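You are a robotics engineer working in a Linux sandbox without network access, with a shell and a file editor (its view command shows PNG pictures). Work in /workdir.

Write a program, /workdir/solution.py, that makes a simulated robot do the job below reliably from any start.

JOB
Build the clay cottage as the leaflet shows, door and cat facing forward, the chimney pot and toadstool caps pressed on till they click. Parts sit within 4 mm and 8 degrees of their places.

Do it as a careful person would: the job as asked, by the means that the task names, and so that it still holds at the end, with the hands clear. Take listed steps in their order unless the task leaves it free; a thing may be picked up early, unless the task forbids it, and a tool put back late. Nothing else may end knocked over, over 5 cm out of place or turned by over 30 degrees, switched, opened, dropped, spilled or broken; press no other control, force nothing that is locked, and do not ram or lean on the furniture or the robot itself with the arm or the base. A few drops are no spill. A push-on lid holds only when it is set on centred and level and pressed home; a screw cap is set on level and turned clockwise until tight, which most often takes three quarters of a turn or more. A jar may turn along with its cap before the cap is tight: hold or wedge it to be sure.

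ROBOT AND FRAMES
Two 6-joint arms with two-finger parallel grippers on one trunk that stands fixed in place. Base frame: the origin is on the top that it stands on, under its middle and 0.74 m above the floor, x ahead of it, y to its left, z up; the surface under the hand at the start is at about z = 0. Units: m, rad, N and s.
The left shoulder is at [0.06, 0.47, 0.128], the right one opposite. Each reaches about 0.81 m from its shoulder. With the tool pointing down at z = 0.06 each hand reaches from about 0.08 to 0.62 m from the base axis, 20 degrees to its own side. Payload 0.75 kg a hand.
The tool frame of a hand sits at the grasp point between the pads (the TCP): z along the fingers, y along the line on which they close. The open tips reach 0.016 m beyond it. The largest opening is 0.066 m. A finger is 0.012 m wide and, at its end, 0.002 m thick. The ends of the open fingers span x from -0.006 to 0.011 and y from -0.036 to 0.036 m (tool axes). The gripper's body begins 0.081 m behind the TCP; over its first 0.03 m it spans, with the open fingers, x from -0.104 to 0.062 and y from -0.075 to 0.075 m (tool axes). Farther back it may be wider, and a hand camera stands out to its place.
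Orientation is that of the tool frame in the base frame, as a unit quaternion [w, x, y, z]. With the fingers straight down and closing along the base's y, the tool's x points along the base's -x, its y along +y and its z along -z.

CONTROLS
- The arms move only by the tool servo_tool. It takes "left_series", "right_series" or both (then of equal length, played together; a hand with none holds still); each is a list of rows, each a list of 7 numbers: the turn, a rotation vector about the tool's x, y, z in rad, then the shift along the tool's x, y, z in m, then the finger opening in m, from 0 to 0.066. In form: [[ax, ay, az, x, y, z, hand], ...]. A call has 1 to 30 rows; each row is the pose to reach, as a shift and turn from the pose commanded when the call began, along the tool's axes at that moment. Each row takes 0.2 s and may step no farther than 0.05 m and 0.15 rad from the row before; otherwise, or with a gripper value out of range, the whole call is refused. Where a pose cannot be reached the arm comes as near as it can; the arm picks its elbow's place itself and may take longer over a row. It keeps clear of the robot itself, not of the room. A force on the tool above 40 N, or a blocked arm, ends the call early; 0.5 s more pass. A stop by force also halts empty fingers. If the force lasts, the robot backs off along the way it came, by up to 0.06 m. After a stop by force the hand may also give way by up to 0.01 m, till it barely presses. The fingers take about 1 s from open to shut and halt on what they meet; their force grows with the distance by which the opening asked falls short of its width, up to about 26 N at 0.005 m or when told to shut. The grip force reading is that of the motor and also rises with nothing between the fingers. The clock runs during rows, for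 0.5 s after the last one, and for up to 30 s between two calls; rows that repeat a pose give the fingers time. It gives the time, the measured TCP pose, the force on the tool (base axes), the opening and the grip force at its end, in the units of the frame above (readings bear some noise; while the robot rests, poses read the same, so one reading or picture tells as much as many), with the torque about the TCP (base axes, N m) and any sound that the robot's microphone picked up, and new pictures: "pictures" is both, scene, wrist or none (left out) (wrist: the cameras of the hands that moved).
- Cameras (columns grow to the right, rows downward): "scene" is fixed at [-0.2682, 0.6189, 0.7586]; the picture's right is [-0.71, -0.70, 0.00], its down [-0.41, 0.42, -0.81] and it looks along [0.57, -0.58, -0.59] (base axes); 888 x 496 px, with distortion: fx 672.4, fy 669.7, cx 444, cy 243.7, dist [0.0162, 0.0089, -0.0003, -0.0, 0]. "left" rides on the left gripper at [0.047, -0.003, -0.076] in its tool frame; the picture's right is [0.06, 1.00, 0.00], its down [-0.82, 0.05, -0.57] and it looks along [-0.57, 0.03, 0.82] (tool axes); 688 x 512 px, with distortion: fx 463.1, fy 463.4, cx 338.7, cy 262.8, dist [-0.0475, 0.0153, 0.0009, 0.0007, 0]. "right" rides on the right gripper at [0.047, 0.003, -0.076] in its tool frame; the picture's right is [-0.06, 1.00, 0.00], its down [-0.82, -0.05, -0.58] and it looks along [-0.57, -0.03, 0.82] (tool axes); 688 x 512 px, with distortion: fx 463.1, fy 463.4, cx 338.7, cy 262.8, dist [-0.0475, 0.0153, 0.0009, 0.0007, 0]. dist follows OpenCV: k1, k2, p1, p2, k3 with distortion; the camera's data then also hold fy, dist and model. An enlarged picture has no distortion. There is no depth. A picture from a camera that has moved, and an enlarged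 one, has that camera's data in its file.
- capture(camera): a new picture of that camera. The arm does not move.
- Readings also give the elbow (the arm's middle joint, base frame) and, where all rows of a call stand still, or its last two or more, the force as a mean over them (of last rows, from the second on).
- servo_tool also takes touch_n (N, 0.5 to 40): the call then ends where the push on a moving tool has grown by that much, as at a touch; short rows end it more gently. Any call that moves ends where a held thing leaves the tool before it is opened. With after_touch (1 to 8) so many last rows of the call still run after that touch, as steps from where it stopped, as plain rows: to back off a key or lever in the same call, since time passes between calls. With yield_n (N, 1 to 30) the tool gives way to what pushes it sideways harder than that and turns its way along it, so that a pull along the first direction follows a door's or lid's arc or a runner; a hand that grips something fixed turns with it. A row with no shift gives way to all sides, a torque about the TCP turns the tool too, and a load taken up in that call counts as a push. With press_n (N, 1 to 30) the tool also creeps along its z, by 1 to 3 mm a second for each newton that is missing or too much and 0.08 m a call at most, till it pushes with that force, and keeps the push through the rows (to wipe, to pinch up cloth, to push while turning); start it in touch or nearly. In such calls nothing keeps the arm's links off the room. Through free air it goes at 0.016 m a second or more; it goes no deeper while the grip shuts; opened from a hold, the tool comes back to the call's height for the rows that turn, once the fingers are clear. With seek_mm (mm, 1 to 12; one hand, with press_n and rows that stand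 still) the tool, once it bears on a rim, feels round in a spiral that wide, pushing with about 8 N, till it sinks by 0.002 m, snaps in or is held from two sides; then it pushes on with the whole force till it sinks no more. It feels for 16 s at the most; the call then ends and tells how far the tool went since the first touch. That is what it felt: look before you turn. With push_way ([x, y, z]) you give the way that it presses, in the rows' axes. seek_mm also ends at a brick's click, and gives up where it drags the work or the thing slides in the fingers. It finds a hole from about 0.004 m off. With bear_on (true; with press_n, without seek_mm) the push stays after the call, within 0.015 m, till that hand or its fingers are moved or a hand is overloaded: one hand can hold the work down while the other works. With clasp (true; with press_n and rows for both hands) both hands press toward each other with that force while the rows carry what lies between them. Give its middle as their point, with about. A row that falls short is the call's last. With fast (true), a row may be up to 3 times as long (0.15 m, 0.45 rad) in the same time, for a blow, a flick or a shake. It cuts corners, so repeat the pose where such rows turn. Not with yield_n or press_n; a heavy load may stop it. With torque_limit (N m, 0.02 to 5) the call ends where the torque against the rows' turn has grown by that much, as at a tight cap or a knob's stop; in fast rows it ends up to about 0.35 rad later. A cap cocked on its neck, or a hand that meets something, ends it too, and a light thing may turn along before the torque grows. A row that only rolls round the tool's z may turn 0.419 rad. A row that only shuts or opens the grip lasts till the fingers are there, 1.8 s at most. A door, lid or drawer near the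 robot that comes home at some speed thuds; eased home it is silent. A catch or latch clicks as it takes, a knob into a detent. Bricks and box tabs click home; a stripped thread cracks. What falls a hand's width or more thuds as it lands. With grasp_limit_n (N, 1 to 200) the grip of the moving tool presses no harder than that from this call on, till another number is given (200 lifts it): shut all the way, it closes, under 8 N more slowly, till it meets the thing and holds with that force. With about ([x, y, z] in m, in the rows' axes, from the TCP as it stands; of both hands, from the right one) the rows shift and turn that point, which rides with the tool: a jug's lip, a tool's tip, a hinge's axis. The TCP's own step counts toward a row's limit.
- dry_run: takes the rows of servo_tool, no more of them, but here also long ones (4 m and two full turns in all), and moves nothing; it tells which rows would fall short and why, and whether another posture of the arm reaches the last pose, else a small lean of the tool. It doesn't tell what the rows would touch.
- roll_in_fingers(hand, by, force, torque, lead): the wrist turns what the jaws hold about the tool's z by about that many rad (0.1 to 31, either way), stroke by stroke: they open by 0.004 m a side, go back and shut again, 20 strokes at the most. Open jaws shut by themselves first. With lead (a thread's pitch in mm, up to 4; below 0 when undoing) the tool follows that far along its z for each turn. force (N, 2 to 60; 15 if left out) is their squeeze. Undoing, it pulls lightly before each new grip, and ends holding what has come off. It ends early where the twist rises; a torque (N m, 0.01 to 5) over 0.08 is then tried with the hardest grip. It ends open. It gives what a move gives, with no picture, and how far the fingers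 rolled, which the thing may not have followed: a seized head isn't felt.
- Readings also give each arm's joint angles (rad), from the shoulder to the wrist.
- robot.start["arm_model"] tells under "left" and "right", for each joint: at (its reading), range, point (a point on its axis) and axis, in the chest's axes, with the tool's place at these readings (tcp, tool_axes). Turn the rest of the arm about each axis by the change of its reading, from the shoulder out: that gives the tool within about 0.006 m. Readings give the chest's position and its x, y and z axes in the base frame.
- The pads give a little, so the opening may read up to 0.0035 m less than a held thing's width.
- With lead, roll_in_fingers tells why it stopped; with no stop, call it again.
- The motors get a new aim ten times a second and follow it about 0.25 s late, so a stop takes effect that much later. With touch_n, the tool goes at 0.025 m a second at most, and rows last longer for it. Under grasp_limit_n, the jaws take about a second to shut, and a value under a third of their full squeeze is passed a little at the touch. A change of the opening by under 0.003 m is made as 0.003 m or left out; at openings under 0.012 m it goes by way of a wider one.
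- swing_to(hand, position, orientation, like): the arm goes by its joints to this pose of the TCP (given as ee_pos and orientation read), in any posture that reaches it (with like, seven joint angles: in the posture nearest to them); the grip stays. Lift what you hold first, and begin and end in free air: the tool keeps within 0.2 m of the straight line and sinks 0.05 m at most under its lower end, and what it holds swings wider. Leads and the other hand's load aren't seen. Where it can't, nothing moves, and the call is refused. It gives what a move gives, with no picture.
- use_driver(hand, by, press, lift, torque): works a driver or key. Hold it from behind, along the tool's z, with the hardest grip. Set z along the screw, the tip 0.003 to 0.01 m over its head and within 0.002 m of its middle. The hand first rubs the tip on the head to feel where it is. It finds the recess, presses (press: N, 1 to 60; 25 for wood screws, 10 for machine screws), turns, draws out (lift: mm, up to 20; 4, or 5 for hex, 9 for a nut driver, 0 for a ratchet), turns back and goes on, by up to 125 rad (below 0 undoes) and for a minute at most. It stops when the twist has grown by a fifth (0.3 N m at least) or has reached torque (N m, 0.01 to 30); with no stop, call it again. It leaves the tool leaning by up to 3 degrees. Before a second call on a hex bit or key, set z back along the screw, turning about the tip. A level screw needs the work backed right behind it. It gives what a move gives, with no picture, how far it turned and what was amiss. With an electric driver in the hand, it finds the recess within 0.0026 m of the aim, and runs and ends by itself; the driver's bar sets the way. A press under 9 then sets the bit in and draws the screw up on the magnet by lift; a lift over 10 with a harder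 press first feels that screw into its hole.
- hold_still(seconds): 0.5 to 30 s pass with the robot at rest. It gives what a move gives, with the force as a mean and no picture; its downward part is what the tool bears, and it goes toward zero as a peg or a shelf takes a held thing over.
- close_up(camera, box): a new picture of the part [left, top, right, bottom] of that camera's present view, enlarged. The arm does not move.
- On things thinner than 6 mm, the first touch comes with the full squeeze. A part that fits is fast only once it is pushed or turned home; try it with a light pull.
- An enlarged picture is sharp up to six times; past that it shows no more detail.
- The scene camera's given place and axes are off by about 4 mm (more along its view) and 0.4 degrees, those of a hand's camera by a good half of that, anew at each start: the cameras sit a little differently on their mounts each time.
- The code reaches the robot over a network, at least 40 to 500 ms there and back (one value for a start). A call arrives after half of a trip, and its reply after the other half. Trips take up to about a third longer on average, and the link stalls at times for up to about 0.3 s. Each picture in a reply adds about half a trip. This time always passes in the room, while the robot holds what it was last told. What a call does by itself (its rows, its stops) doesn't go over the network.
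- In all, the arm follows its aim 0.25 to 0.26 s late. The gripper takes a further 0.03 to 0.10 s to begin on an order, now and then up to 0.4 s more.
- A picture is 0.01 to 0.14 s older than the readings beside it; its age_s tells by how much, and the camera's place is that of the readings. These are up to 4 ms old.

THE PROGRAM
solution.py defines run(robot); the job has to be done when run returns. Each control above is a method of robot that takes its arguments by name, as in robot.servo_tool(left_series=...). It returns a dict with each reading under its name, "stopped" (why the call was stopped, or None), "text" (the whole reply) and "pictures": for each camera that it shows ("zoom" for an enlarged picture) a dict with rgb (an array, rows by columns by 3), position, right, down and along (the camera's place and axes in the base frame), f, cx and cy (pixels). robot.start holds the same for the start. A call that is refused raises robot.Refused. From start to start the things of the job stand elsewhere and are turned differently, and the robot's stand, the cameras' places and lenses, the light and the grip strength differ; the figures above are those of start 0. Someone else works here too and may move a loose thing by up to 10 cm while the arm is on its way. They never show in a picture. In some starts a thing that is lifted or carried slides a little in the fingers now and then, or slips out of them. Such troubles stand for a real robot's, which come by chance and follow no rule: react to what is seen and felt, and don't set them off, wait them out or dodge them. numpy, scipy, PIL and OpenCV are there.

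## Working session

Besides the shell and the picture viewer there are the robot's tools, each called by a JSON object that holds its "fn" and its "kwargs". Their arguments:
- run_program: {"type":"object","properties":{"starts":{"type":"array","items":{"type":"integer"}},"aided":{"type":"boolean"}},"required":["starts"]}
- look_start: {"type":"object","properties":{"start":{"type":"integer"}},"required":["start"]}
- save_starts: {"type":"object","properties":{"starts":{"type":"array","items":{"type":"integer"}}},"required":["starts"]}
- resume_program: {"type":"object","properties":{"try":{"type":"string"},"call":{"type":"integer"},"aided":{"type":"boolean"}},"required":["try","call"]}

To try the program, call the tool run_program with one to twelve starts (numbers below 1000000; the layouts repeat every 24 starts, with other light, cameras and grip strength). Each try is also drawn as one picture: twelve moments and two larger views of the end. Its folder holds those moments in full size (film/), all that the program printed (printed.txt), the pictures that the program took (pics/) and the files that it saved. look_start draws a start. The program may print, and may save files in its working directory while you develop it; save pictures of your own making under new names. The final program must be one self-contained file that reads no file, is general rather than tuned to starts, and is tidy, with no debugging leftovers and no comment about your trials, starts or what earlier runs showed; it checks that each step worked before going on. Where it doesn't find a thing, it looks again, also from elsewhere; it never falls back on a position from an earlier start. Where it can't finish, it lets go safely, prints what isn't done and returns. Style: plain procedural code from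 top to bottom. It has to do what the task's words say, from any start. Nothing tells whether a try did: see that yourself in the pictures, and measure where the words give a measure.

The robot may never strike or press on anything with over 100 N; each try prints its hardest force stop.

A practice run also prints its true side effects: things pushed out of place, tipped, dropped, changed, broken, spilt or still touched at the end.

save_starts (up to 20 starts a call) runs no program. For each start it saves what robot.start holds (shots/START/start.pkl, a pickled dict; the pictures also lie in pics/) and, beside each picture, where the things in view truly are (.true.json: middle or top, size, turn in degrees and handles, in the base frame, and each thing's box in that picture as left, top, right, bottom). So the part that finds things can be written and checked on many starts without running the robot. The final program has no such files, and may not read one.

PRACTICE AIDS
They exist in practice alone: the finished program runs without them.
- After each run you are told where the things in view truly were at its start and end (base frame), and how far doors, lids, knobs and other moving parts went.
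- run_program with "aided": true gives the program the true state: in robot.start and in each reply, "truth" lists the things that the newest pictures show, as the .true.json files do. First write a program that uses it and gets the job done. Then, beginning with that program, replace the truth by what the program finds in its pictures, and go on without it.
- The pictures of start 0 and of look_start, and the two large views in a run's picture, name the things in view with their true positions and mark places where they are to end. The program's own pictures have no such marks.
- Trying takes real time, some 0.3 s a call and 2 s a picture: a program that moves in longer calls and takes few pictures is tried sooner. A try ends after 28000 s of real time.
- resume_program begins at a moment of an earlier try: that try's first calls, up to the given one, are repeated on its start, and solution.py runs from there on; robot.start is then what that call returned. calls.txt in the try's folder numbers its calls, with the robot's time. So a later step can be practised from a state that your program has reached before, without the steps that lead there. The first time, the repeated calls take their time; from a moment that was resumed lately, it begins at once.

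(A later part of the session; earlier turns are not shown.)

View /tmp/ends0.jpg

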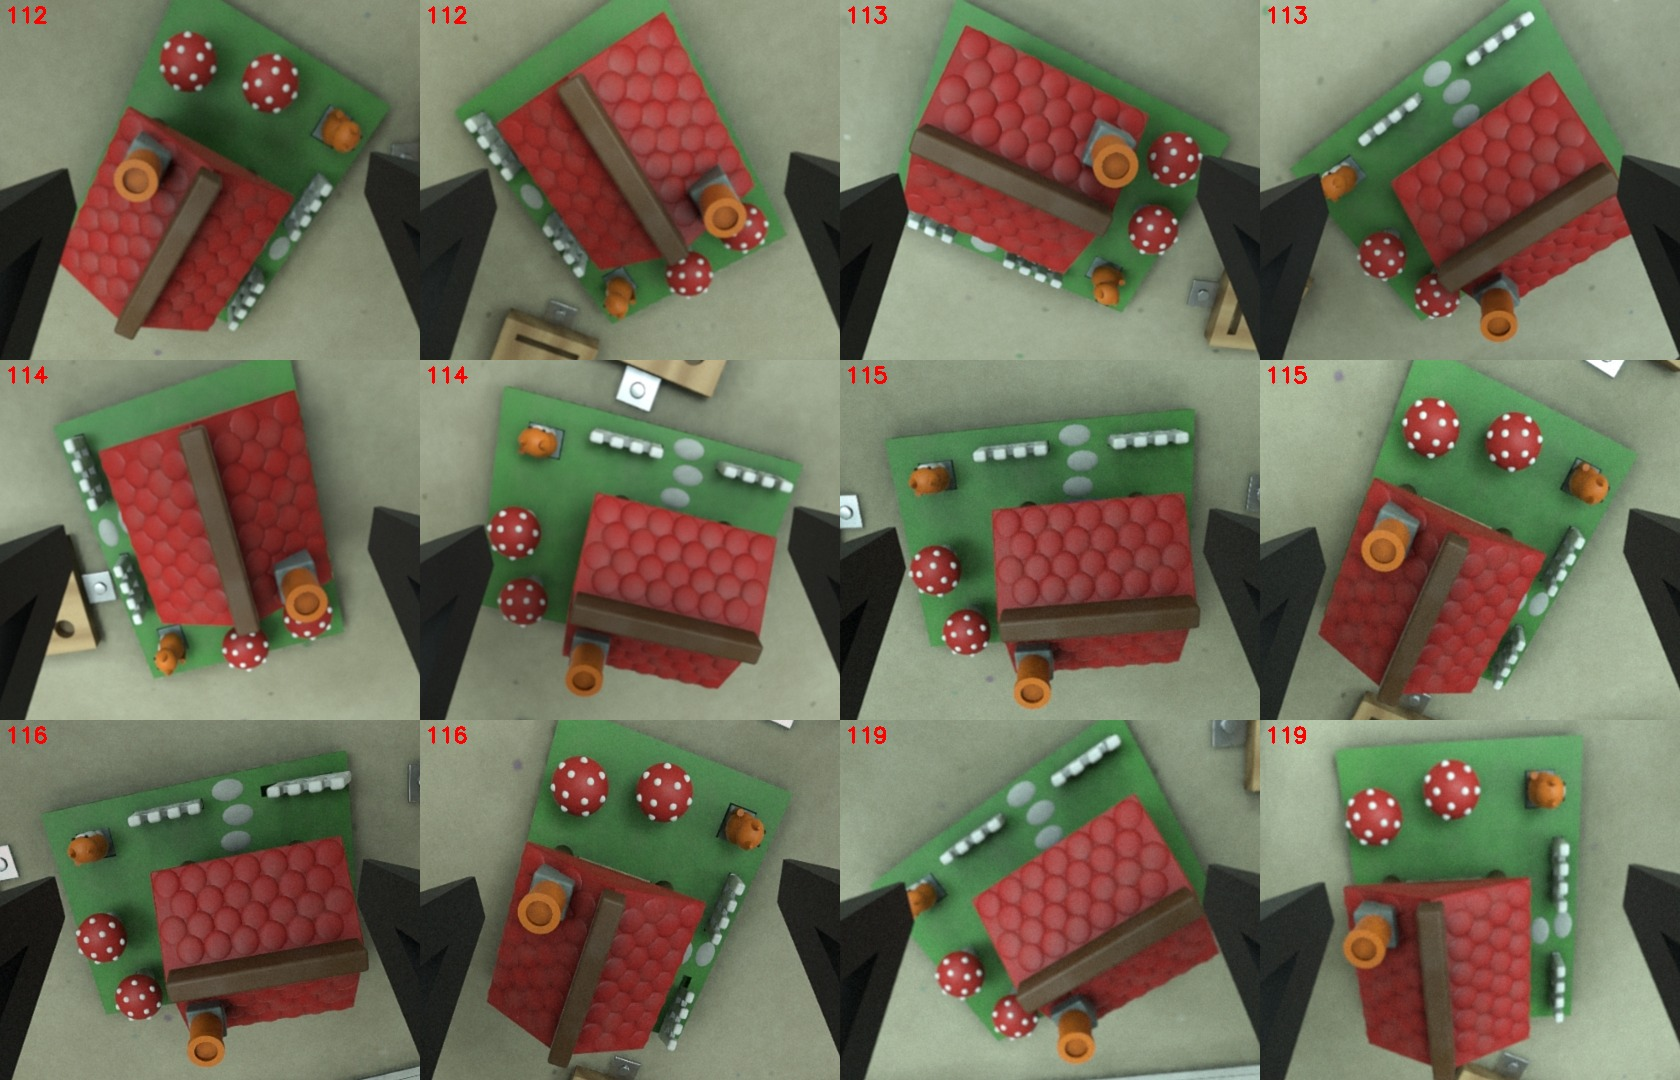

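View /tmp/ends1.jpg

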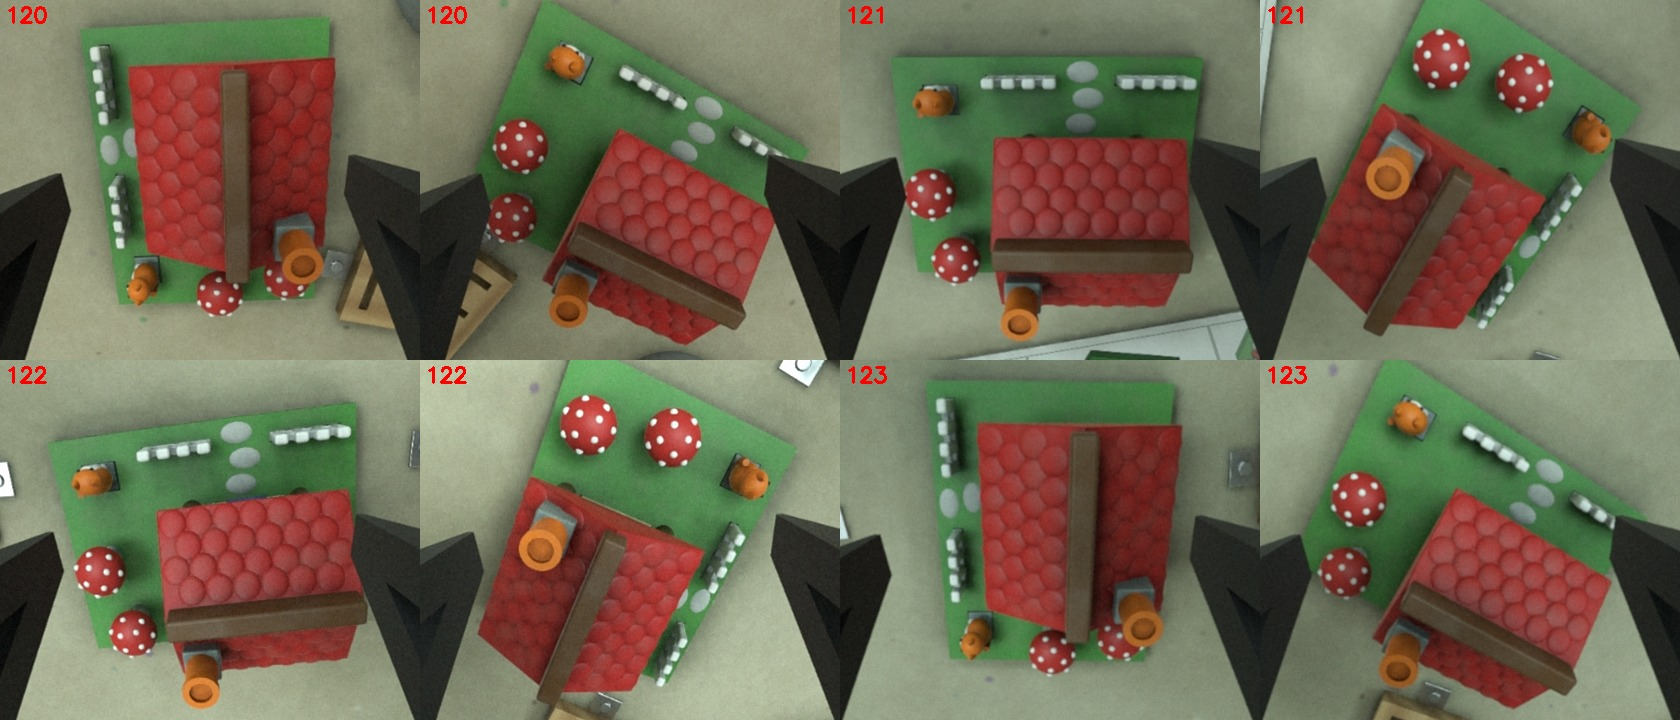

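View /tmp/mids.jpg

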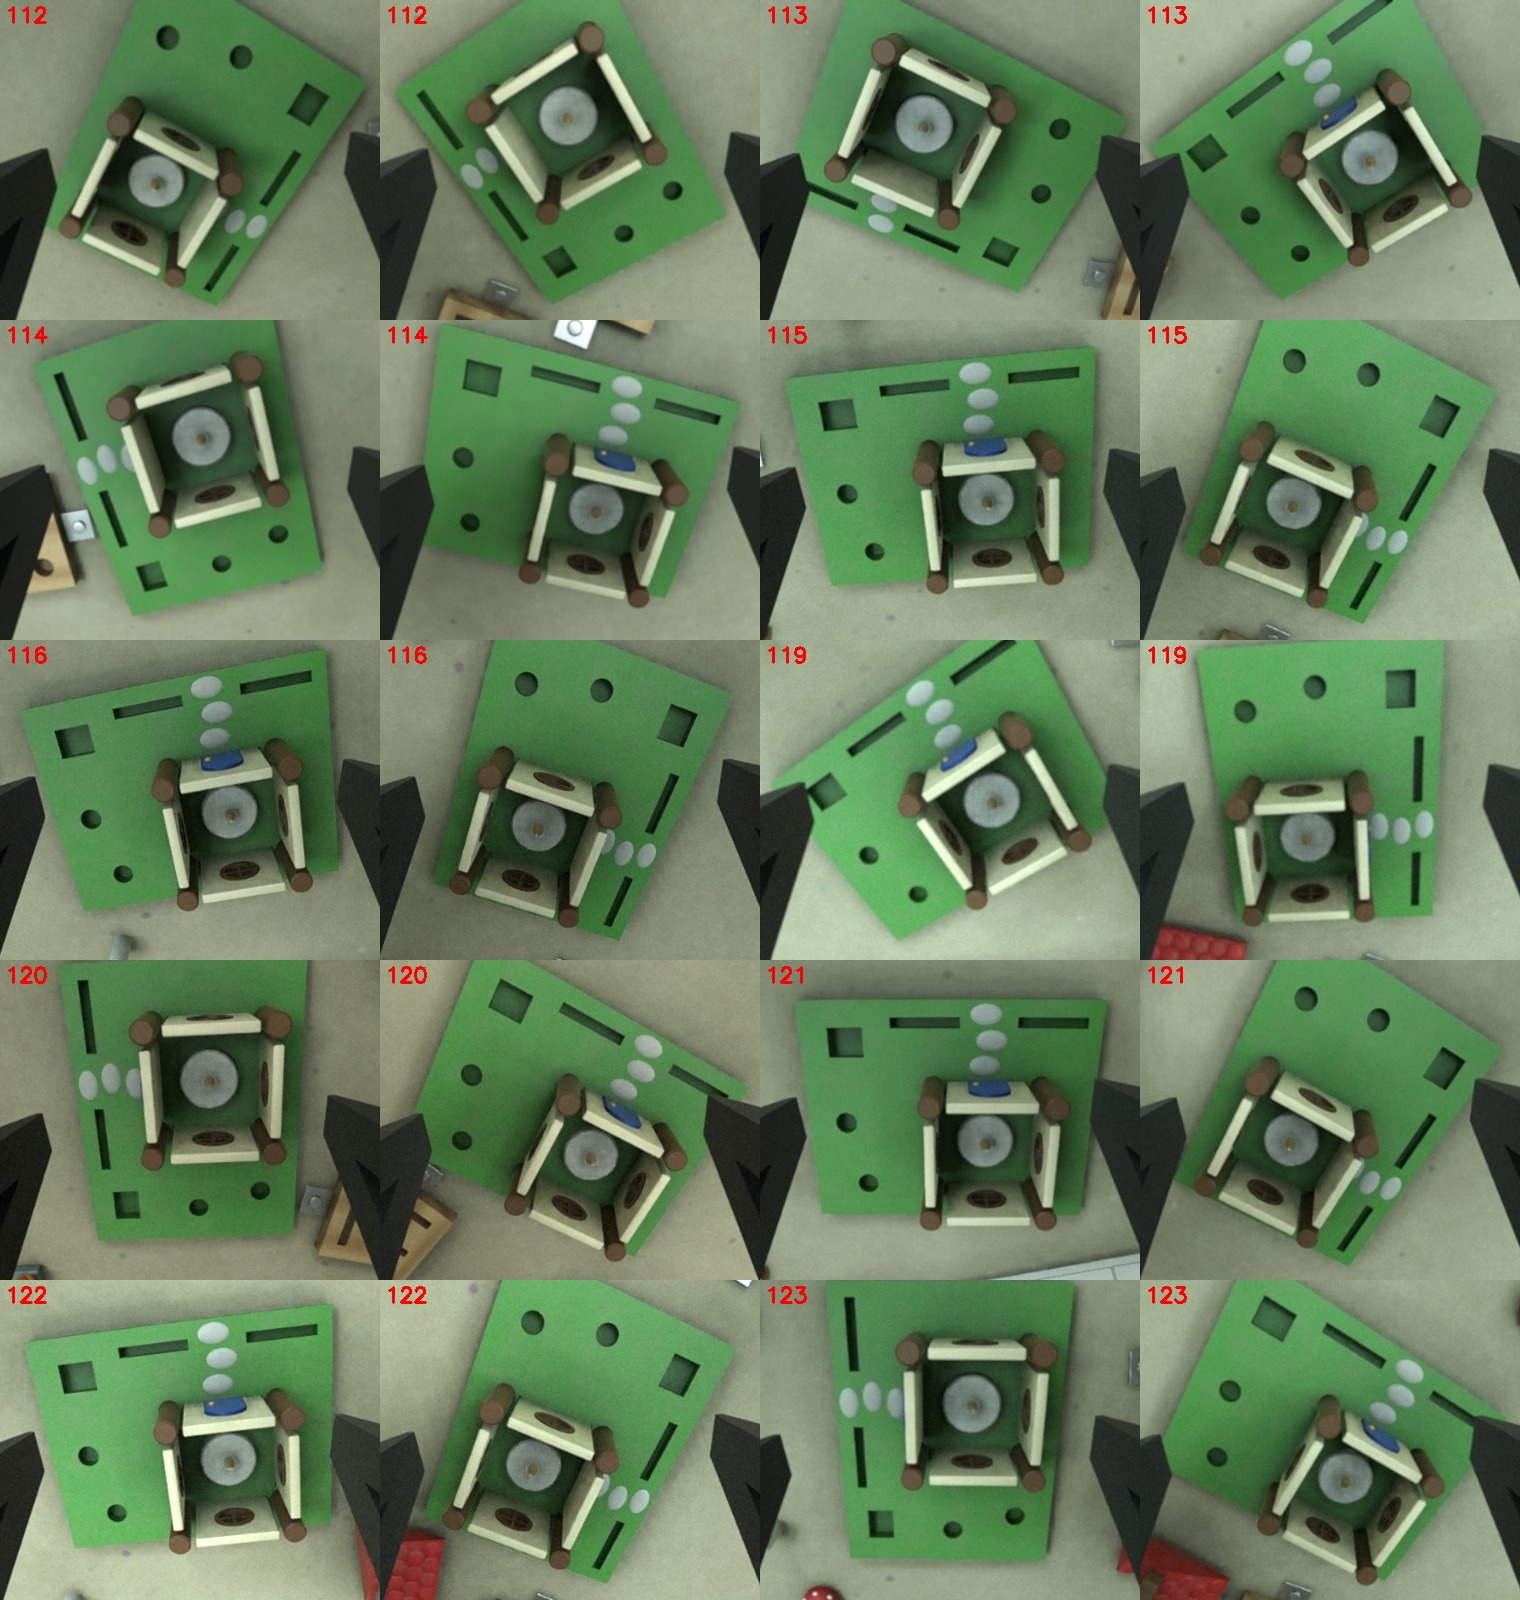

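```bash
cd /workdir; cat src/7_handling.py
```

```text
# ---------------------------------------------------------------- taking stock

KIT = {"lawn": 1, "rack": 1, "stand": 1, "roof": 1, "leaflet": 1, "cap": 2, "cat": 1, "pot": 1, "light": 1, "stem": 2}
# Where each camera looks to see its side of the table: x, y, distance, heading and tilt.
SURVEY = {
    "left": [(0.43, 0.22, 0.36, -10, -5), (0.40, 0.02, 0.36, -45, 0), (0.24, 0.08, 0.30, -110, -10),
             (0.10, 0.16, 0.34, -70, -20), (0.24, 0.10, 0.28, -20, 5)],
    "right": [(0.42, -0.46, 0.36, 0, -15), (0.38, -0.31, 0.34, 50, -15), (0.22, -0.42, 0.32, -15, -20),
              (0.18, -0.31, 0.30, 70, -10), (0.05, -0.24, 0.34, 120, -15), (0.23, -0.13, 0.32, 100, 5),
              (0.22, 0.03, 0.34, 65, 10), (0.28, -0.17, 0.30, 10, -20), (0.44, -0.14, 0.36, 45, 0)],
}


def viewpoint(arm, target, distance, heading, tilt):
    """The pose of the tool from which its camera sees a point just above the gap between the fingers."""
    tool = pointing((0, 0, 0), heading, tilt)
    return moved(tool, target - apply(tool @ arm.mount, np.array([0, -0.14, 1]) * distance))


def bearing(arm, point):
    return np.arctan2(*(point - SHOULDER[arm.side])[1::-1])


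def park(bench, arm):
    if not arm.parked:
        travel(bench, arm, pointing((0.28, SHOULDER[arm.side][1], 0.26)))
        arm.parked = True


def look_at(bench, arm, target, distance, around=0):
    """A picture of a point, taken from about so many degrees round from the arm's own side."""
    shape, points = hand_shape(WIDE_OPEN, arm.load), around_arm(bench, arm)
    options = product(range(-120, 121, 20), range(-20, 50, 10))
    for heading, tilt in sorted(options, key=lambda option: abs(option[0] - around) / 2 + abs(option[1] + 10)):
        tool = viewpoint(arm, target, distance, bearing(arm, target) + heading * DEG, tilt * DEG)
        if joint_room(inverse(arm.side, tool) - arm.offsets) > 0.1 and clearance(tool, shape, points) > 0.025:
            with suppress(NoWay):
                travel(bench, arm, tool)
                return snap(bench, arm)
    raise NoWay("the " + arm.side + " camera cannot look there")


def nearer_arm(bench, point):
    return bench.arms["left" if point[1] > 0.08 else "right"]


def missing(bench):
    return [name for name, count in KIT.items() if sum(thing.name == name for thing in bench.things) < count]


def survey(bench):
    views, sightings = [], []
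    for side, arm in bench.arms.items():
        calibrate_mount(arm, view_of(arm, bench.robot.start["pictures"][side]))
        for x, y, distance, heading, tilt in SURVEY[side]:
            swing(bench, arm, viewpoint(arm, np.array([x, y, 0]), distance, heading * DEG, tilt * DEG))
            views.append(snap(bench, arm))
        swing(bench, arm, pointing((0.28, SHOULDER[side][1], 0.26)))
    for name, count in KIT.items():
        take_stock(bench, views, name, count, sightings)
    for around, side in product((70, -70), ("right", "left")):
        for x, y, *_ in SURVEY[side]:
            if not missing(bench):
                break
            with suppress(NoWay):
                park(bench, other_arm(bench, bench.arms[side]))
                views.append(look_at(bench, bench.arms[side], np.array([x, y, 0]), 0.3, around))
                for name in missing(bench):
                    take_stock(bench, views[-1:], name, KIT[name], sightings)
    if set(missing(bench)) - {"leaflet"}:
        raise Trouble("not found: " + ", ".join(missing(bench)))
    calibrate(bench, sightings)


def spot_part(bench, view, part, tried):
    """Looks from several sides at each patch of a picture that might be a lost part; tells whether one was."""
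    places = patches(view, novelty(bench, view, part.kind.colour) > 0.5, part.name)
    starts = [np.r_[place, part.kind.centre[2]] for place in places if all(norm(place - other[:2]) > 0.015 for other in tried)]
    guesses = [(tumble(bench, [view], part.name, start, 0.02)[0], start) for start in starts]
    for cover, start in sorted(guesses, key=lambda guess: -guess[0]):
        if cover > 0.3:
            views = [view]
            for around in (0, -65, 65):
                with suppress(NoWay):
                    views.append(look_at(bench, view.arm, start, 0.22 + part.kind.radius, around))
            tried.append(start)
            fit = make_out(bench, views, part, start)
            if fit:
                settle(bench, part, fit)
                return True
    return False


def spot_lawn(bench, view, lawn):
    """Tells whether the lawn, with all that is built on it, shows in a picture, and notes its place."""
    fits = search(bench, view, lawn.name, assembly(bench, lawn))
    if fits:
        lawn.local = on_table(view.pose @ max(fits, key=lambda fit: fit.score).seen, lawn.kind)
    return bool(fits)


def find(bench, thing):
    """Looks for a thing that is not where it was: first around that place, then all over the table."""
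    last, members, tried = middle_of(thing) * [1, 1, 0], family(bench, thing), []
    for member in members:
        member.lost, member.known_way_round = True, False
    looks = [(nearer_arm(bench, last).side, last, around) for around in (0, 70, -70)]
    farther = [(side, np.array([x, y, 0]), 0) for side in SURVEY for x, y, *_ in SURVEY[side]]
    for side, target, around in looks + sorted(farther, key=lambda look: norm(look[1] - last)):
        with suppress(NoWay):
            park(bench, other_arm(bench, bench.arms[side]))
            view = look_at(bench, bench.arms[side], target, 0.34, around)
            if spot_lawn(bench, view, thing) if thing.name == "lawn" else spot_part(bench, view, thing, tried):
                for member in members:
                    member.lost = False
                return
    raise Trouble("the " + thing.name + " is nowhere to be seen")


# ---------------------------------------------------------------- picking and placing

SQUEEZE = {"light": 18}  # N; its thin plastic does not bear a full grip
PRESSING = {"pot": (0.026, 0.013), "cap": (0.0168, 0.006)}  # the height at which the fingertips bear, and their opening
OTHER_WAYS = {  # turns about its middle after which a part looks much the same from afar
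    "pot": [turn("x", np.pi)], "cat": [turn("z", k * np.pi / 2) for k in (1, 2, 3)], "roof": [turn("z", np.pi)]}


def check_way_round(bench, part):
    """Takes a close look at a loose part, and turns its pose round if it then suits the picture better."""
    arm = nearer_arm(bench, middle_of(part))
    park(bench, other_arm(bench, arm))
    view = look_at(bench, arm, middle_of(part), 0.21 + part.kind.radius)
    update_base(bench, view, part)
    view = enlarge(bench, view, middle_of(part), 2.5) if part.kind.radius < 0.04 else view
    poses = [part.local] + [part.local @ about_middle(part.kind, flip) for flip in OTHER_WAYS[part.name]]
    solids, hiding, rocking = part.kind.solids, in_front(bench, view, part), spread(0, 0, 0, 2, 2, 0)
    fits = [track(view, inv(view.pose) @ pose, solids, doubt(view, pose, 1.5, 6) + rocking, hiding) for pose in poses]
    if not any(fits):
        raise Trouble("the " + part.name + " cannot be made out")
    best = max(filter(None, fits), key=lambda fit: fit.score + colour_match(view, fit.seen, solids) / 2)
    part.local, part.known_way_round = view.pose @ best.seen, True


def check_grip(arm):
    """Makes sure that the load is still between the fingers; if not, it is lost somewhere below them."""
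    part = arm.load
    if arm.opening < part.width - 0.004:
        lose(part)
        arm.load = None
        raise Trouble("the " + part.name + " has left the fingers")


def check_load(bench, view):
    """Makes sure that the part is still in the fingers, and lies in them as it did."""
    part = view.arm.load
    check_grip(view.arm)
    if not observe_load(bench, view) and part.alarms < 3:
        part.alarms, part.steady = part.alarms + 1, False
        raise Trouble("the " + part.name + " may have slid in the fingers")


def examine(bench, arm):
    """Holds the load up to the other hand's camera, which sees from the side how it lies in the fingers."""
    other, side = other_arm(bench, arm), np.sign(SHOULDER[arm.side][1])
    for x, y in ((0.25, 0.05), (0.33, 0.12), (0.18, 0.08)):
        park(bench, other)
        place = np.array([x, y * side, 0.22])
        travel(bench, arm, pointing(place, bearing(other, place) - side * np.pi / 2))
        travel(bench, other, viewpoint(other, middle_of(arm.load), 0.19 + arm.load.kind.radius, bearing(other, place), 35 * DEG))
        own, side_view = snap(bench, arm), snap(bench, other)
        check_grip(arm)
        if measure_load(bench, own, side_view):
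            break
    arm.load.steady = True
    park(bench, other)


def update_base(bench, view, base):
    """Brings a thing on the table up to date from a picture, in which it has to show about where it was."""
    fit = locate(bench, view, base)
    if not good(fit):
        fit = max(filter(None, (fit, locate(bench, view, base, 7, 6))), key=lambda fit: fit.score, default=None)
    if good(fit) or (fit and fit.score > 0.17 and (base.name in STORES or is_small(base.kind))):
        base.local = view.pose @ fit.seen
    elif fit is None and view.arm.load and base.name == "lawn":
        witness(bench, view.arm, base)
    elif base.name not in STORES:
        lose(base)
        raise Trouble("the " + base.name + " is not where it was")


def witness(bench, arm, base):
    """Has the other hand's camera check that a thing which this hand's load hides is still in its place."""
    view = look_at(bench, other_arm(bench, arm), middle_of(base), 0.33)
    fit = locate(bench, view, base, 3, 2)
    if not good(fit) or norm(apply(view.pose @ fit.seen, base.kind.centre) - middle_of(base)) > 0.006:
        lose(base)
        raise Trouble("the " + base.name + " is not where it was")


def sight(bench, view, thing):
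    """Brings the hand's load, a thing and what carries that thing up to date; tells whether the thing showed."""
    arm = view.arm
    if arm.load:
        check_load(bench, view)
    if thing is None:
        return True
    base = base_of(thing)
    if arm.load and arm.load.name == "roof":
        if base.name == "lawn":
            witness(bench, arm, base)
        return True
    update_base(bench, view, base)
    if thing.name == "pot" and thing.holder:
        observe_part(bench, view, thing.holder)
    return thing is base or good(observe_part(bench, view, thing))


def confirm(bench, arm, part):
    """Makes sure that a part is where it was put, if need be from other sides."""
    if not sight(bench, snap(bench, arm), part):
        if not any(sight(bench, look_at(bench, arm, middle_of(part), 0.24, around), part) for around in (0, 70, -70)):
            lose(part)
            raise Trouble("the " + part.name + " is not where it was put")


def scout(bench, arm, holder, place):
    """Looks at a place with the empty hand that is going to bring a part there."""
    park(bench, other_arm(bench, arm))
    set_fingers(bench, arm, WIDE_OPEN)
    update_base(bench, look_at(bench, arm, seat_pose(holder, place)[:3, 3] - 0.04 * UP, 0.23), base_of(holder))


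def miss(arm, goal, point):
    """Where a point of the tool is, as against its place when the tool is at the goal."""
    return apply(arm.local, point) - apply(goal, point)


def grasp(bench, part, plan):
    """Looks at a part from close by and shuts the fingers on it."""
    arm, grip = plan.arm, plan.grip
    park(bench, other_arm(bench, arm))
    if arm.asked < WIDE_OPEN:
        set_fingers(bench, arm, WIDE_OPEN)
    planned = pose_of(part) @ plan.spin @ grip.tool
    hovers = [planned @ shift(z=-back) for back in np.arange(0.04, 0.12, 0.01)]
    travel(bench, arm, standoff(arm, hovers, hand_shape(WIDE_OPEN), obstacles(bench)))
    sight(bench, snap(bench, arm), part)
    spin = min(variants(part.kind, 360), key=lambda spin: norm((pose_of(part) @ spin @ grip.tool - planned)[:3, :3]))
    tool = pose_of(part) @ spin @ grip.tool
    if norm(untwist(inv(planned) @ tool) / [0.012, 0.012, 0.012, 0.3, 0.3, 0.3]) > 1:
        raise Trouble("the " + part.name + " lies otherwise than expected")
    set_fingers(bench, arm, grip.width + TAKING_GAP)
    glide(bench, arm, tool @ shift(z=-0.028))
    for _ in range(3):
        glide(bench, arm, tool @ shift(z=-0.012), 0.008)
        glide(bench, arm, tool, 0.004)
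        if norm(miss(arm, tool, PINCH)) < 0.0014:
            break
    if norm(miss(arm, tool, PINCH)) > 0.003:
        arm.failures.append(tool)
        raise Trouble("something keeps the fingers from the " + part.name)
    set_fingers(bench, arm, 0, grasp_limit_n=SQUEEZE.get(part.name, 200))
    if abs(arm.opening + 0.001 - grip.width) > 0.003:
        arm.failures.append(tool)
        lose(part)
        raise Trouble("the fingers have missed the " + part.name)
    part.local = part.taken = moved(inv(grip.tool), -(tool[:3, :3].T @ miss(arm, tool, PINCH)) * [1, 0, 1])
    part.holder, part.seat, part.width, part.steady, part.alarms, arm.load = arm, None, grip.width, True, 0, part


def pick(bench, part, plan):
    arm, depth = plan.arm, part.seat.depth if part.seat else 0
    grasp(bench, part, plan)
    glide(bench, arm, moved(arm.local, (depth + 0.008) * UP), 0.005, free=False)
    glide(bench, arm, moved(arm.local, 0.025 * UP))
    sight(bench, snap(bench, arm), None)


def check_way_down(arm, over, height):
    if miss(arm, over(height), arm.load.local[:3, 3])[2] > 0.0042:
        arm.load.steady, arm.trim = False, np.zeros(6)
        raise Trouble("something is in the way of the " + arm.load.name)


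def descend(bench, arm, over):
    """Takes the held part down to 11 mm over its place; it passes what stands round that place only if it is well in line."""
    foot = arm.load.local[:3, 3]
    top = miss(arm, over(0), foot)[2]
    for again in range(4):
        glide(bench, arm, over(top - 0.006), 0.004)
        if norm(miss(arm, over(0), foot)[:2]) < 0.0015 or again == 3:
            break
        glide(bench, arm, over(top + 0.002), 0.004)
    for height in [top - drop for drop in (0.016, 0.026) if top - drop > 0.03] + [0.011]:
        glide(bench, arm, over(height), 0.007)
        check_way_down(arm, over, height)


def line_up(bench, arm, over, aside, tries):
    """Brings the held part to 2 mm over its place, anew while it is too far to the side."""
    foot = arm.load.local[:3, 3]
    for again in range(tries):
        if miss(arm, over(0), foot)[2] < 0.008:
            glide(bench, arm, moved(over(0.011), aside), 0.003, free=again > 0)
        for height in (0.0055, 0.002):
            glide(bench, arm, moved(over(height), aside), 0.002)
            check_way_down(arm, over, height)
        if norm(miss(arm, moved(over(0), aside), foot)[:2]) < 0.0008 + 0.0001 * again:
            break


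def sink(bench, arm, over, aside, full):
    """Pushes the held part down step by step, until it is in by the full depth or jams."""
    for depth in np.minimum((0.0035, 0.006, 0.0085, 0.0105, 0.012), full + 0.001):
        glide(bench, arm, moved(over(-depth), aside), 0.0013, free=False)
        reached = -miss(arm, over(0), arm.load.local[:3, 3])[2]
        if reached > full - 0.0017 or depth - reached > 0.0028:
            break


def lower(bench, arm, over, place):
    """Lowers the held part into its place. If it jams it tries a little aside, then feels round. Tells whether it is in."""
    foot, aside, clicks = arm.load.local[:3, 3], np.zeros(3), bench.clicks
    for attempt in ("straight", "aside", "feeling"):
        if attempt == "feeling":
            glide(bench, arm, over(max(off[2], 0) + 0.002), 0.002, free=False)
            seek(bench, arm)
        else:
            line_up(bench, arm, over, aside, 4 if place.depth else 1)
            sink(bench, arm, over, aside, place.depth)
        check_grip(arm)
        off = miss(arm, over(0), foot)
        sunk = 0.55 * place.depth < -off[2] < place.depth + place.tight + 0.004 and norm(off[:2]) < 0.008
        if sunk or bench.clicks > clicks or not place.depth:
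            return True
        aside = -0.0006 * unit(off * [1, 1, 0])
    return False


def let_go(bench, arm, part):
    """Opens the fingers a little, draws them back and opens them wide."""
    arm.load = None
    set_fingers(bench, arm, part.width + LEAVING_GAP)
    glide(bench, arm, arm.local @ shift(z=-0.015), 0.005, free=False)
    glide(bench, arm, arm.local @ shift(z=-0.035), free=False)
    set_fingers(bench, arm, WIDE_OPEN)


def spin_for(bench, part, holder, place):
    """The turn about its axis with which the held part goes best into a place."""
    hold = present_hold(part)
    found = stances(part, seat_pose(holder, place), [(hold.arm, hold.grip)], obstacles(bench, part), LEAVING_GAP)
    if not found:
        raise Trouble("the " + part.name + " cannot be put there as it is held")
    return found[0].spin


def put(bench, part, holder, place):
    """Lines the held part up over a place by sight, lowers it in and lets go; tells whether it went in."""
    arm, spin, clicks = part.holder, spin_for(bench, part, holder, place), bench.clicks

    def over(height):
        return moved(seat_pose(holder, place) @ spin, (place.depth + height) * UP) @ inv(part.local)

    park(bench, other_arm(bench, arm))
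    hovers = [over(height) for height in np.arange(0.04, 0.1, 0.01)]
    travel(bench, arm, standoff(arm, hovers, hand_shape(arm.opening, part), obstacles(bench, *family(bench, part))))
    sight(bench, snap(bench, arm), holder)
    descend(bench, arm, over)
    sight(bench, snap(bench, arm), holder)
    if not lower(bench, arm, over, place):
        glide(bench, arm, moved(arm.local, 0.015 * UP), 0.004, free=False)
        glide(bench, arm, hovers[0], 0.008, free=False)
        part.steady = False
        return False
    if place.depth:
        part.clicked = bench.clicks > clicks
        part.holder, part.local, part.seat = holder, moved(place.seat, place.tight * (not part.clicked) * UP) @ spin, place
    else:
        part.holder, part.local, part.floor = None, seat_pose(holder, place) @ spin, place.floor
    let_go(bench, arm, part)
    confirm(bench, arm, part)
    return True


def centre_roof(bench, roof):
    """Lifts the roof by a little and sets it down in the middle of the house."""
    lawn, place = roof.holder, roof.seat
    options = stances(roof, pose_of(roof), list(product(bench.arms.values(), GRIPS["roof"])), obstacles(bench, roof), TAKING_GAP)
    if not options:
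        raise Trouble("no hand can reach the roof")
    plan = min(options, key=lambda plan: plan.cost + plan.grip.cost)
    grasp(bench, roof, plan)
    arm, goal = plan.arm, seat_pose(lawn, place) @ inv(roof.local)
    glide(bench, arm, moved(arm.local, 0.003 * UP), 0.001, free=False)
    for _ in range(4):
        for height in (0.0045, 0.0015):
            glide(bench, arm, moved(goal, height * UP), 0.001)
        if norm(miss(arm, goal, PINCH)[:2]) < 0.0007:
            break
    glide(bench, arm, moved(goal, -0.0005 * UP), 0.001, free=False)
    roof.holder, roof.local, roof.seat = lawn, place.seat, place
    let_go(bench, arm, roof)
    confirm(bench, arm, roof)


def looks_home(bench, arm, part):
    """Tells from the side whether a part that was pressed has gone home."""
    view = look_at(bench, arm, middle_of(part), 0.22)
    sight(bench, view, part.holder)
    raised, home = [fit_part(bench, view, part, moved(part.seat.seat, lift * UP), SNUG) for lift in (part.seat.tight, 0)]
    return good(home) and home.score > (raised.score if raised else 0) + 0.15


def press(bench, part):
    """Presses a part down with the fingertips, harder and harder, until it clicks."""
    height, opening = PRESSING[part.name]
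    options = list(product(bench.arms.values(), grips(height / MM, opening / MM, [0], TILTS)))
    plans = stances(part, pose_of(part), options, obstacles(bench, part), 0)
    if not plans:
        raise Trouble("no hand can press on the " + part.name)
    plan = min(plans, key=lambda plan: plan.cost + 3 * plan.grip.cost)
    arm, tool, clicks = plan.arm, pose_of(part) @ plan.spin @ plan.grip.tool, bench.clicks
    park(bench, other_arm(bench, arm))
    travel(bench, arm, moved(tool, 0.04 * UP))
    if not sight(bench, snap(bench, arm), part):
        confirm(bench, arm, part)
        travel(bench, arm, moved(tool, 0.04 * UP))
    set_fingers(bench, arm, opening)
    tool = moved(tool, apply(pose_of(part), height * UP) - apply(tool, PINCH))
    for gap in (0.02, 0.009, 0.003):
        glide(bench, arm, moved(tool, gap * UP), gap / 2)
    glide(bench, arm, moved(tool, -0.0015 * UP), 0.0015, free=False)
    start, lever = inverse(arm.side, arm.aim), jacobian(arm.side, arm.q)
    for force in range(3, 43, 3):
        if force < 16:
            start = start - np.linalg.solve(lever, np.r_[0.6 * miss(arm, tool, PINCH)[:2].clip(-0.001, 0.001), 0, 0, 0, 0])
        reply = play(bench, arm, [forward(arm.side, start - lever[2] / STIFFNESS * (force - rest)) for rest in (2, 1, 0, 0)])
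        if bench.clicks > clicks or reply[arm.side + "_wrist_force"][2] > 34:
            break
    play(bench, arm, [forward(arm.side, start - lever[2] / STIFFNESS * force * k / 6) for k in range(5, -1, -1)])
    glide(bench, arm, moved(arm.local, 0.04 * UP), 0.008, free=False)
    set_fingers(bench, arm, WIDE_OPEN)
    part.clicked = bench.clicks > clicks or looks_home(bench, arm, part)
    part.local = moved(part.seat.seat, part.seat.tight * (not part.clicked) * UP)
    confirm(bench, arm, part)
```

```bash
cd /workdir; cat src/4_arms.py; cat dev/way.py; cat dev/stub.py; cat dev/devrun.py
```

```text
# ---------------------------------------------------------------- the arms

WIDE_OPEN = 0.066
STIFFNESS = np.array([265, 265, 223, 100, 100, 100])  # N m / rad


def rotation_of(quaternion):
    return Rotation.from_quat(np.roll(quaternion, -1)).as_matrix()


def camera_of(picture):
    axes = np.array([picture["right"], picture["down"], picture["along"]]).T
    return frame(Rotation.from_matrix(axes).as_matrix(), picture["position"])


def new_arm(side, start):
    """An arm holds things like a board does, so it too has a holder and a pose in that holder's frame."""
    tool = frame(rotation_of(start[side + "_orientation"]), start[side + "_ee_pos"])
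    picture = start["pictures"][side]
    rgb = picture["rgb"].astype(np.float32)
    grey = np.median(rgb[:150, :, 1]) * np.array([0.95, 1, 0.86])
    mount = inv(tool) @ camera_of(picture)
    return Record(name="hand", side=side, holder=None, local=tool, q=None, offsets=np.zeros(6), mount=mount, aim=None,
                  trim=np.zeros(6), opening=WIDE_OPEN, asked=WIDE_OPEN, table=table_colour(rgb, grey),
                  load=None, parked=True, failures=[])


def note(bench, reply):
    """Takes in the readings of a reply. The tool's position refines the coarser joint angles."""
    bench.clicks += any(word in str(reply.get("heard")) for word in ("snap", "click"))
    for side, arm in bench.arms.items():
        q = np.delete(reply[side + "_joint angles"], 2) * JOINT_SIGNS[side]
        lever = jacobian(side, q)[:3]
        miss = np.array(reply[side + "_ee_pos"]) - forward(side, q)[:3, 3]
        arm.q = q + lever.T @ np.linalg.solve(lever @ lever.T + 0.03 * np.eye(3), miss)
        arm.local, arm.opening = forward(side, arm.q + arm.offsets), reply[side + "_grip_width"]


def lag(arm, q, way):
    """How far the joints come to rest beyond their aims: they sag with the reach, and trail by their friction."""
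    reach = norm(apply(forward(arm.side, q), -0.1 * UP)[:2] - SHOULDER[arm.side][:2])
    return (np.array([0, 50 * reach - 4, 7.3, 0, 0, 0]) - way * np.array([0.7, 24 * reach + 2, 5, 1.5, 1.5, 2.5])) * 1e-3


def arrive(bench, arm, aim, reply):
    """Takes in the reply to a move. After an early stop the motors' aim is known only roughly."""
    note(bench, reply)
    arm.aim = aim
    if reply["stopped"]:
        arm.aim = forward(arm.side, arm.q - lag(arm, arm.q, 0))
        raise Trouble("the " + arm.side + " hand was stopped: " + reply["stopped"])
    return reply


def swing(bench, arm, tool):
    """Goes by the joints to a pose in free air."""
    q = inverse(arm.side, tool) - arm.offsets
    q -= lag(arm, q, np.clip((q - arm.q) / 0.03, -1, 1))
    aim = forward(arm.side, q)
    arm.trim = 0.7 * arm.trim
    arrive(bench, arm, aim, bench.robot.swing_to(hand=arm.side, position=aim[:3, 3].tolist(),
                                                 orientation=np.roll(Rotation.from_matrix(aim[:3, :3]).as_quat(), 1).tolist(),
                                                 like=np.insert(q * JOINT_SIGNS[arm.side], 2, 0).tolist()))


def play(bench, arm, aims, **options):
    """Sends the motors through these aims, one in each row."""
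    rows = [np.r_[np.roll(untwist(inv(arm.aim) @ aim), 3), arm.asked].tolist() for aim in aims]
    return arrive(bench, arm, aims[-1], bench.robot.servo_tool(**{arm.side + "_series": rows}, **options))


def glide(bench, arm, goal, stride=0.02, free=True, **options):
    """Moves straight to a pose, leading each joint by its friction. In free air it learns that lead."""
    step = untwist(inv(arm.local) @ goal)
    rows = int(min(max(norm(step[:3]) / stride, norm(step[3:]) / 0.08), 26)) + 1
    path = np.array([inverse(arm.side, between(arm.local, goal, k / rows)) - arm.offsets for k in range(rows + 1)])
    ways = np.clip(np.diff(path, axis=0) * rows / 4e-4, -1, 1)
    aims = [forward(arm.side, q - lag(arm, q, way) + arm.trim) for q, way in zip(path[1:], ways)]
    reply = play(bench, arm, aims + aims[-1:] * 2, **options)
    if free:
        arm.trim = 0.97 * arm.trim + 0.35 * np.clip(path[-1] - arm.q, -0.008, 0.008)
    return reply


def seek(bench, arm):
    """Has the hand feel round for the hole on whose rim its load is about to bear, and then stop pushing."""
    note(bench, bench.robot.servo_tool(**{arm.side + "_series": [[0, 0, 0, 0, 0, 0, arm.asked]] * 3},
                                       press_n=4, seek_mm=4, push_way=(-arm.aim[2, :3]).tolist()))
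    swing(bench, arm, arm.local)


def set_fingers(bench, arm, opening, **options):
    arm.asked = float(np.clip(opening, 0, WIDE_OPEN))
    return play(bench, arm, [arm.aim], **options)


def view_of(arm, picture):
    """A picture without distortion, with its camera's pose and the part that the fingers leave free."""
    rgb = picture["rgb"]
    if "dist" in picture:
        lens, plain = [np.array([[picture["f"], 0, picture["cx"]], [0, picture[key], picture["cy"]], [0, 0, 1]])
                       for key in ("fy", "f")]
        maps = cv2.initUndistortRectifyMap(lens, np.array(picture["dist"], float), None, plain, rgb.shape[1::-1], cv2.CV_32FC1)
        rgb = cv2.remap(rgb, *maps, cv2.INTER_CUBIC, borderMode=cv2.BORDER_REPLICATE)
    rgb = rgb.astype(np.float32)
    view = Record(arm=arm, q=arm.q, pose=arm.local @ arm.mount, rgb=rgb, table=table_colour(rgb, arm.table), maps={}, shade=0.0,
                  focal=picture["f"], centre=np.array([picture["cx"], picture["cy"]]), free=np.ones(rgb.shape[:2], np.float32))
    view.free = uncovered(view, [(inv(arm.mount), fingers(arm.opening))], 3)
    return view


def uncovered(view, shapes, margin):
    """The free part of a picture without these shapes, given by their poses in the camera's frame."""
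    free = view.free.copy()
    for seen, solids in shapes:
        for body in solids:
            points = apply(seen, body.points)
            if points[:, 2].min() > 0.003:
                hull = cv2.convexHull(project(view, points).clip(-3e4, 3e4).astype(np.int32))
                cv2.fillConvexPoly(free, hull, 0)
                cv2.polylines(free, [hull], True, 0, 2 * margin + 1)
    return free


def snap(bench, arm):
    return view_of(arm, play(bench, arm, [arm.aim], pictures="wrist")["pictures"][arm.side])


def enlarge(bench, view, point, times):
    """A closer picture of a point of the present view."""
    size = np.array(view.rgb.shape[1::-1])
    corner = np.clip(project(view, apply(inv(view.pose), point)) - size / times / 2, 0, size - size / times)
    reply = bench.robot.close_up(camera=view.arm.side, box=np.r_[corner, corner + size / times].astype(int).tolist())
    return Record(**{**vars(view_of(view.arm, reply["pictures"]["zoom"])), "table": view.table})


"""Offline test of the way-round check on recorded enlarged pictures."""
import os; os.environ['OMP_NUM_THREADS']=os.environ['OPENBLAS_NUM_THREADS']='1'
import sys; sys.path.insert(0,'/workdir/dev')
from surv import *
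import re
def cases(name,pat='02[2-9]*'):
    for d in sorted(glob.glob('/workdir/runs/'+pat)):
        if not os.path.exists(d+'/log.txt'): continue
        zooms=sorted(glob.glob(d+'/pics/*zoom.png'),key=lambda f:int(os.path.basename(f).split('_')[0])); last=None
        for l in open(d+'/log.txt'):
            m=re.match(r'\s*snap #(\d+)',l)
            if m: last=m.group(1)
            if l.startswith('    WAY'):
                n=l.split()[1]; z=zooms.pop(0) if n!='roof' and zooms else None
                if n==name and os.path.exists(d+'/ov/%s.pkl'%last):
                    b,v=loadview(d+'/ov/%s.pkl'%last); part=[t for t in b.things if t.name==name][0]
                    if z:
                        p=pic(z); v=Record(**{**vars(v),'rgb':p['rgb'].astype(np.float32),'focal':p['f'],'centre':np.array([p['cx'],p['cy']]),'free':np.ones(p['rgb'].shape[:2],np.float32),'maps':{}})
                    yield d[-11:]+':'+last,b,v,part
if __name__=='__main__':
    name=sys.argv[1]; ims=[]
    for tag,b,v,part in cases(name):
        poses=[part.local@shift(*part.kind.centre)@flip@shift(*-part.kind.centre) for flip in [np.eye(4)]+OTHER_WAYS[name]]
        fits=[track(v,inv(v.pose)@pose,part.kind.solids,doubt(v,pose,1.5,6)+spread(0,0,0,2,2,0),in_front(b,v,part)) for pose in poses]
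        print(tag,[f and "%.2f+%.2f"%(f.score,colour_match(v,f.seen,part.kind.solids)) for f in fits])
        if not any(fits): continue
        f=max(fits,key=lambda f:f.score if f else 0); ims.append(draw(v,[(f.seen,part.kind.solids)],1.6,(244,150,444,360)) if name!='roof' else draw(v,[(f.seen,part.kind.solids)],.5))
    sheet(ims,6)
import sys; sys.path.insert(0,'/workdir/dev')
import devrun
def run(robot): devrun.go(robot)
import os; os.environ['OMP_NUM_THREADS']=os.environ['OPENBLAS_NUM_THREADS']='1'
import sys; sys.path.insert(0,'/workdir/dev')
from tools import *
cv2.setNumThreads(1)
def go(robot,state=None,hook=None):
    R=Log(robot); B=[]; survey0=C.survey
    def sv(b):
        B.append(b)
        if state:
            old=resume(robot,state); b.arms,b.things=old.arms,old.things; R.base=old.robot.base; note(b,robot.start)
        C.survey=survey0; instrument(b)
        if hook: hook(b)
        if not state: C.survey(b)
    C.survey=sv
    if state: na=C.new_arm; C.new_arm=lambda side,start: Record(side=side,offsets=np.zeros(6))
    try: C.run(R)
    finally:
        flush(B[0]); pickle.dump(R.calls,open('calls.pkl','wb')); print('calls',len(R.calls),'clock',R.last['clock'])
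```

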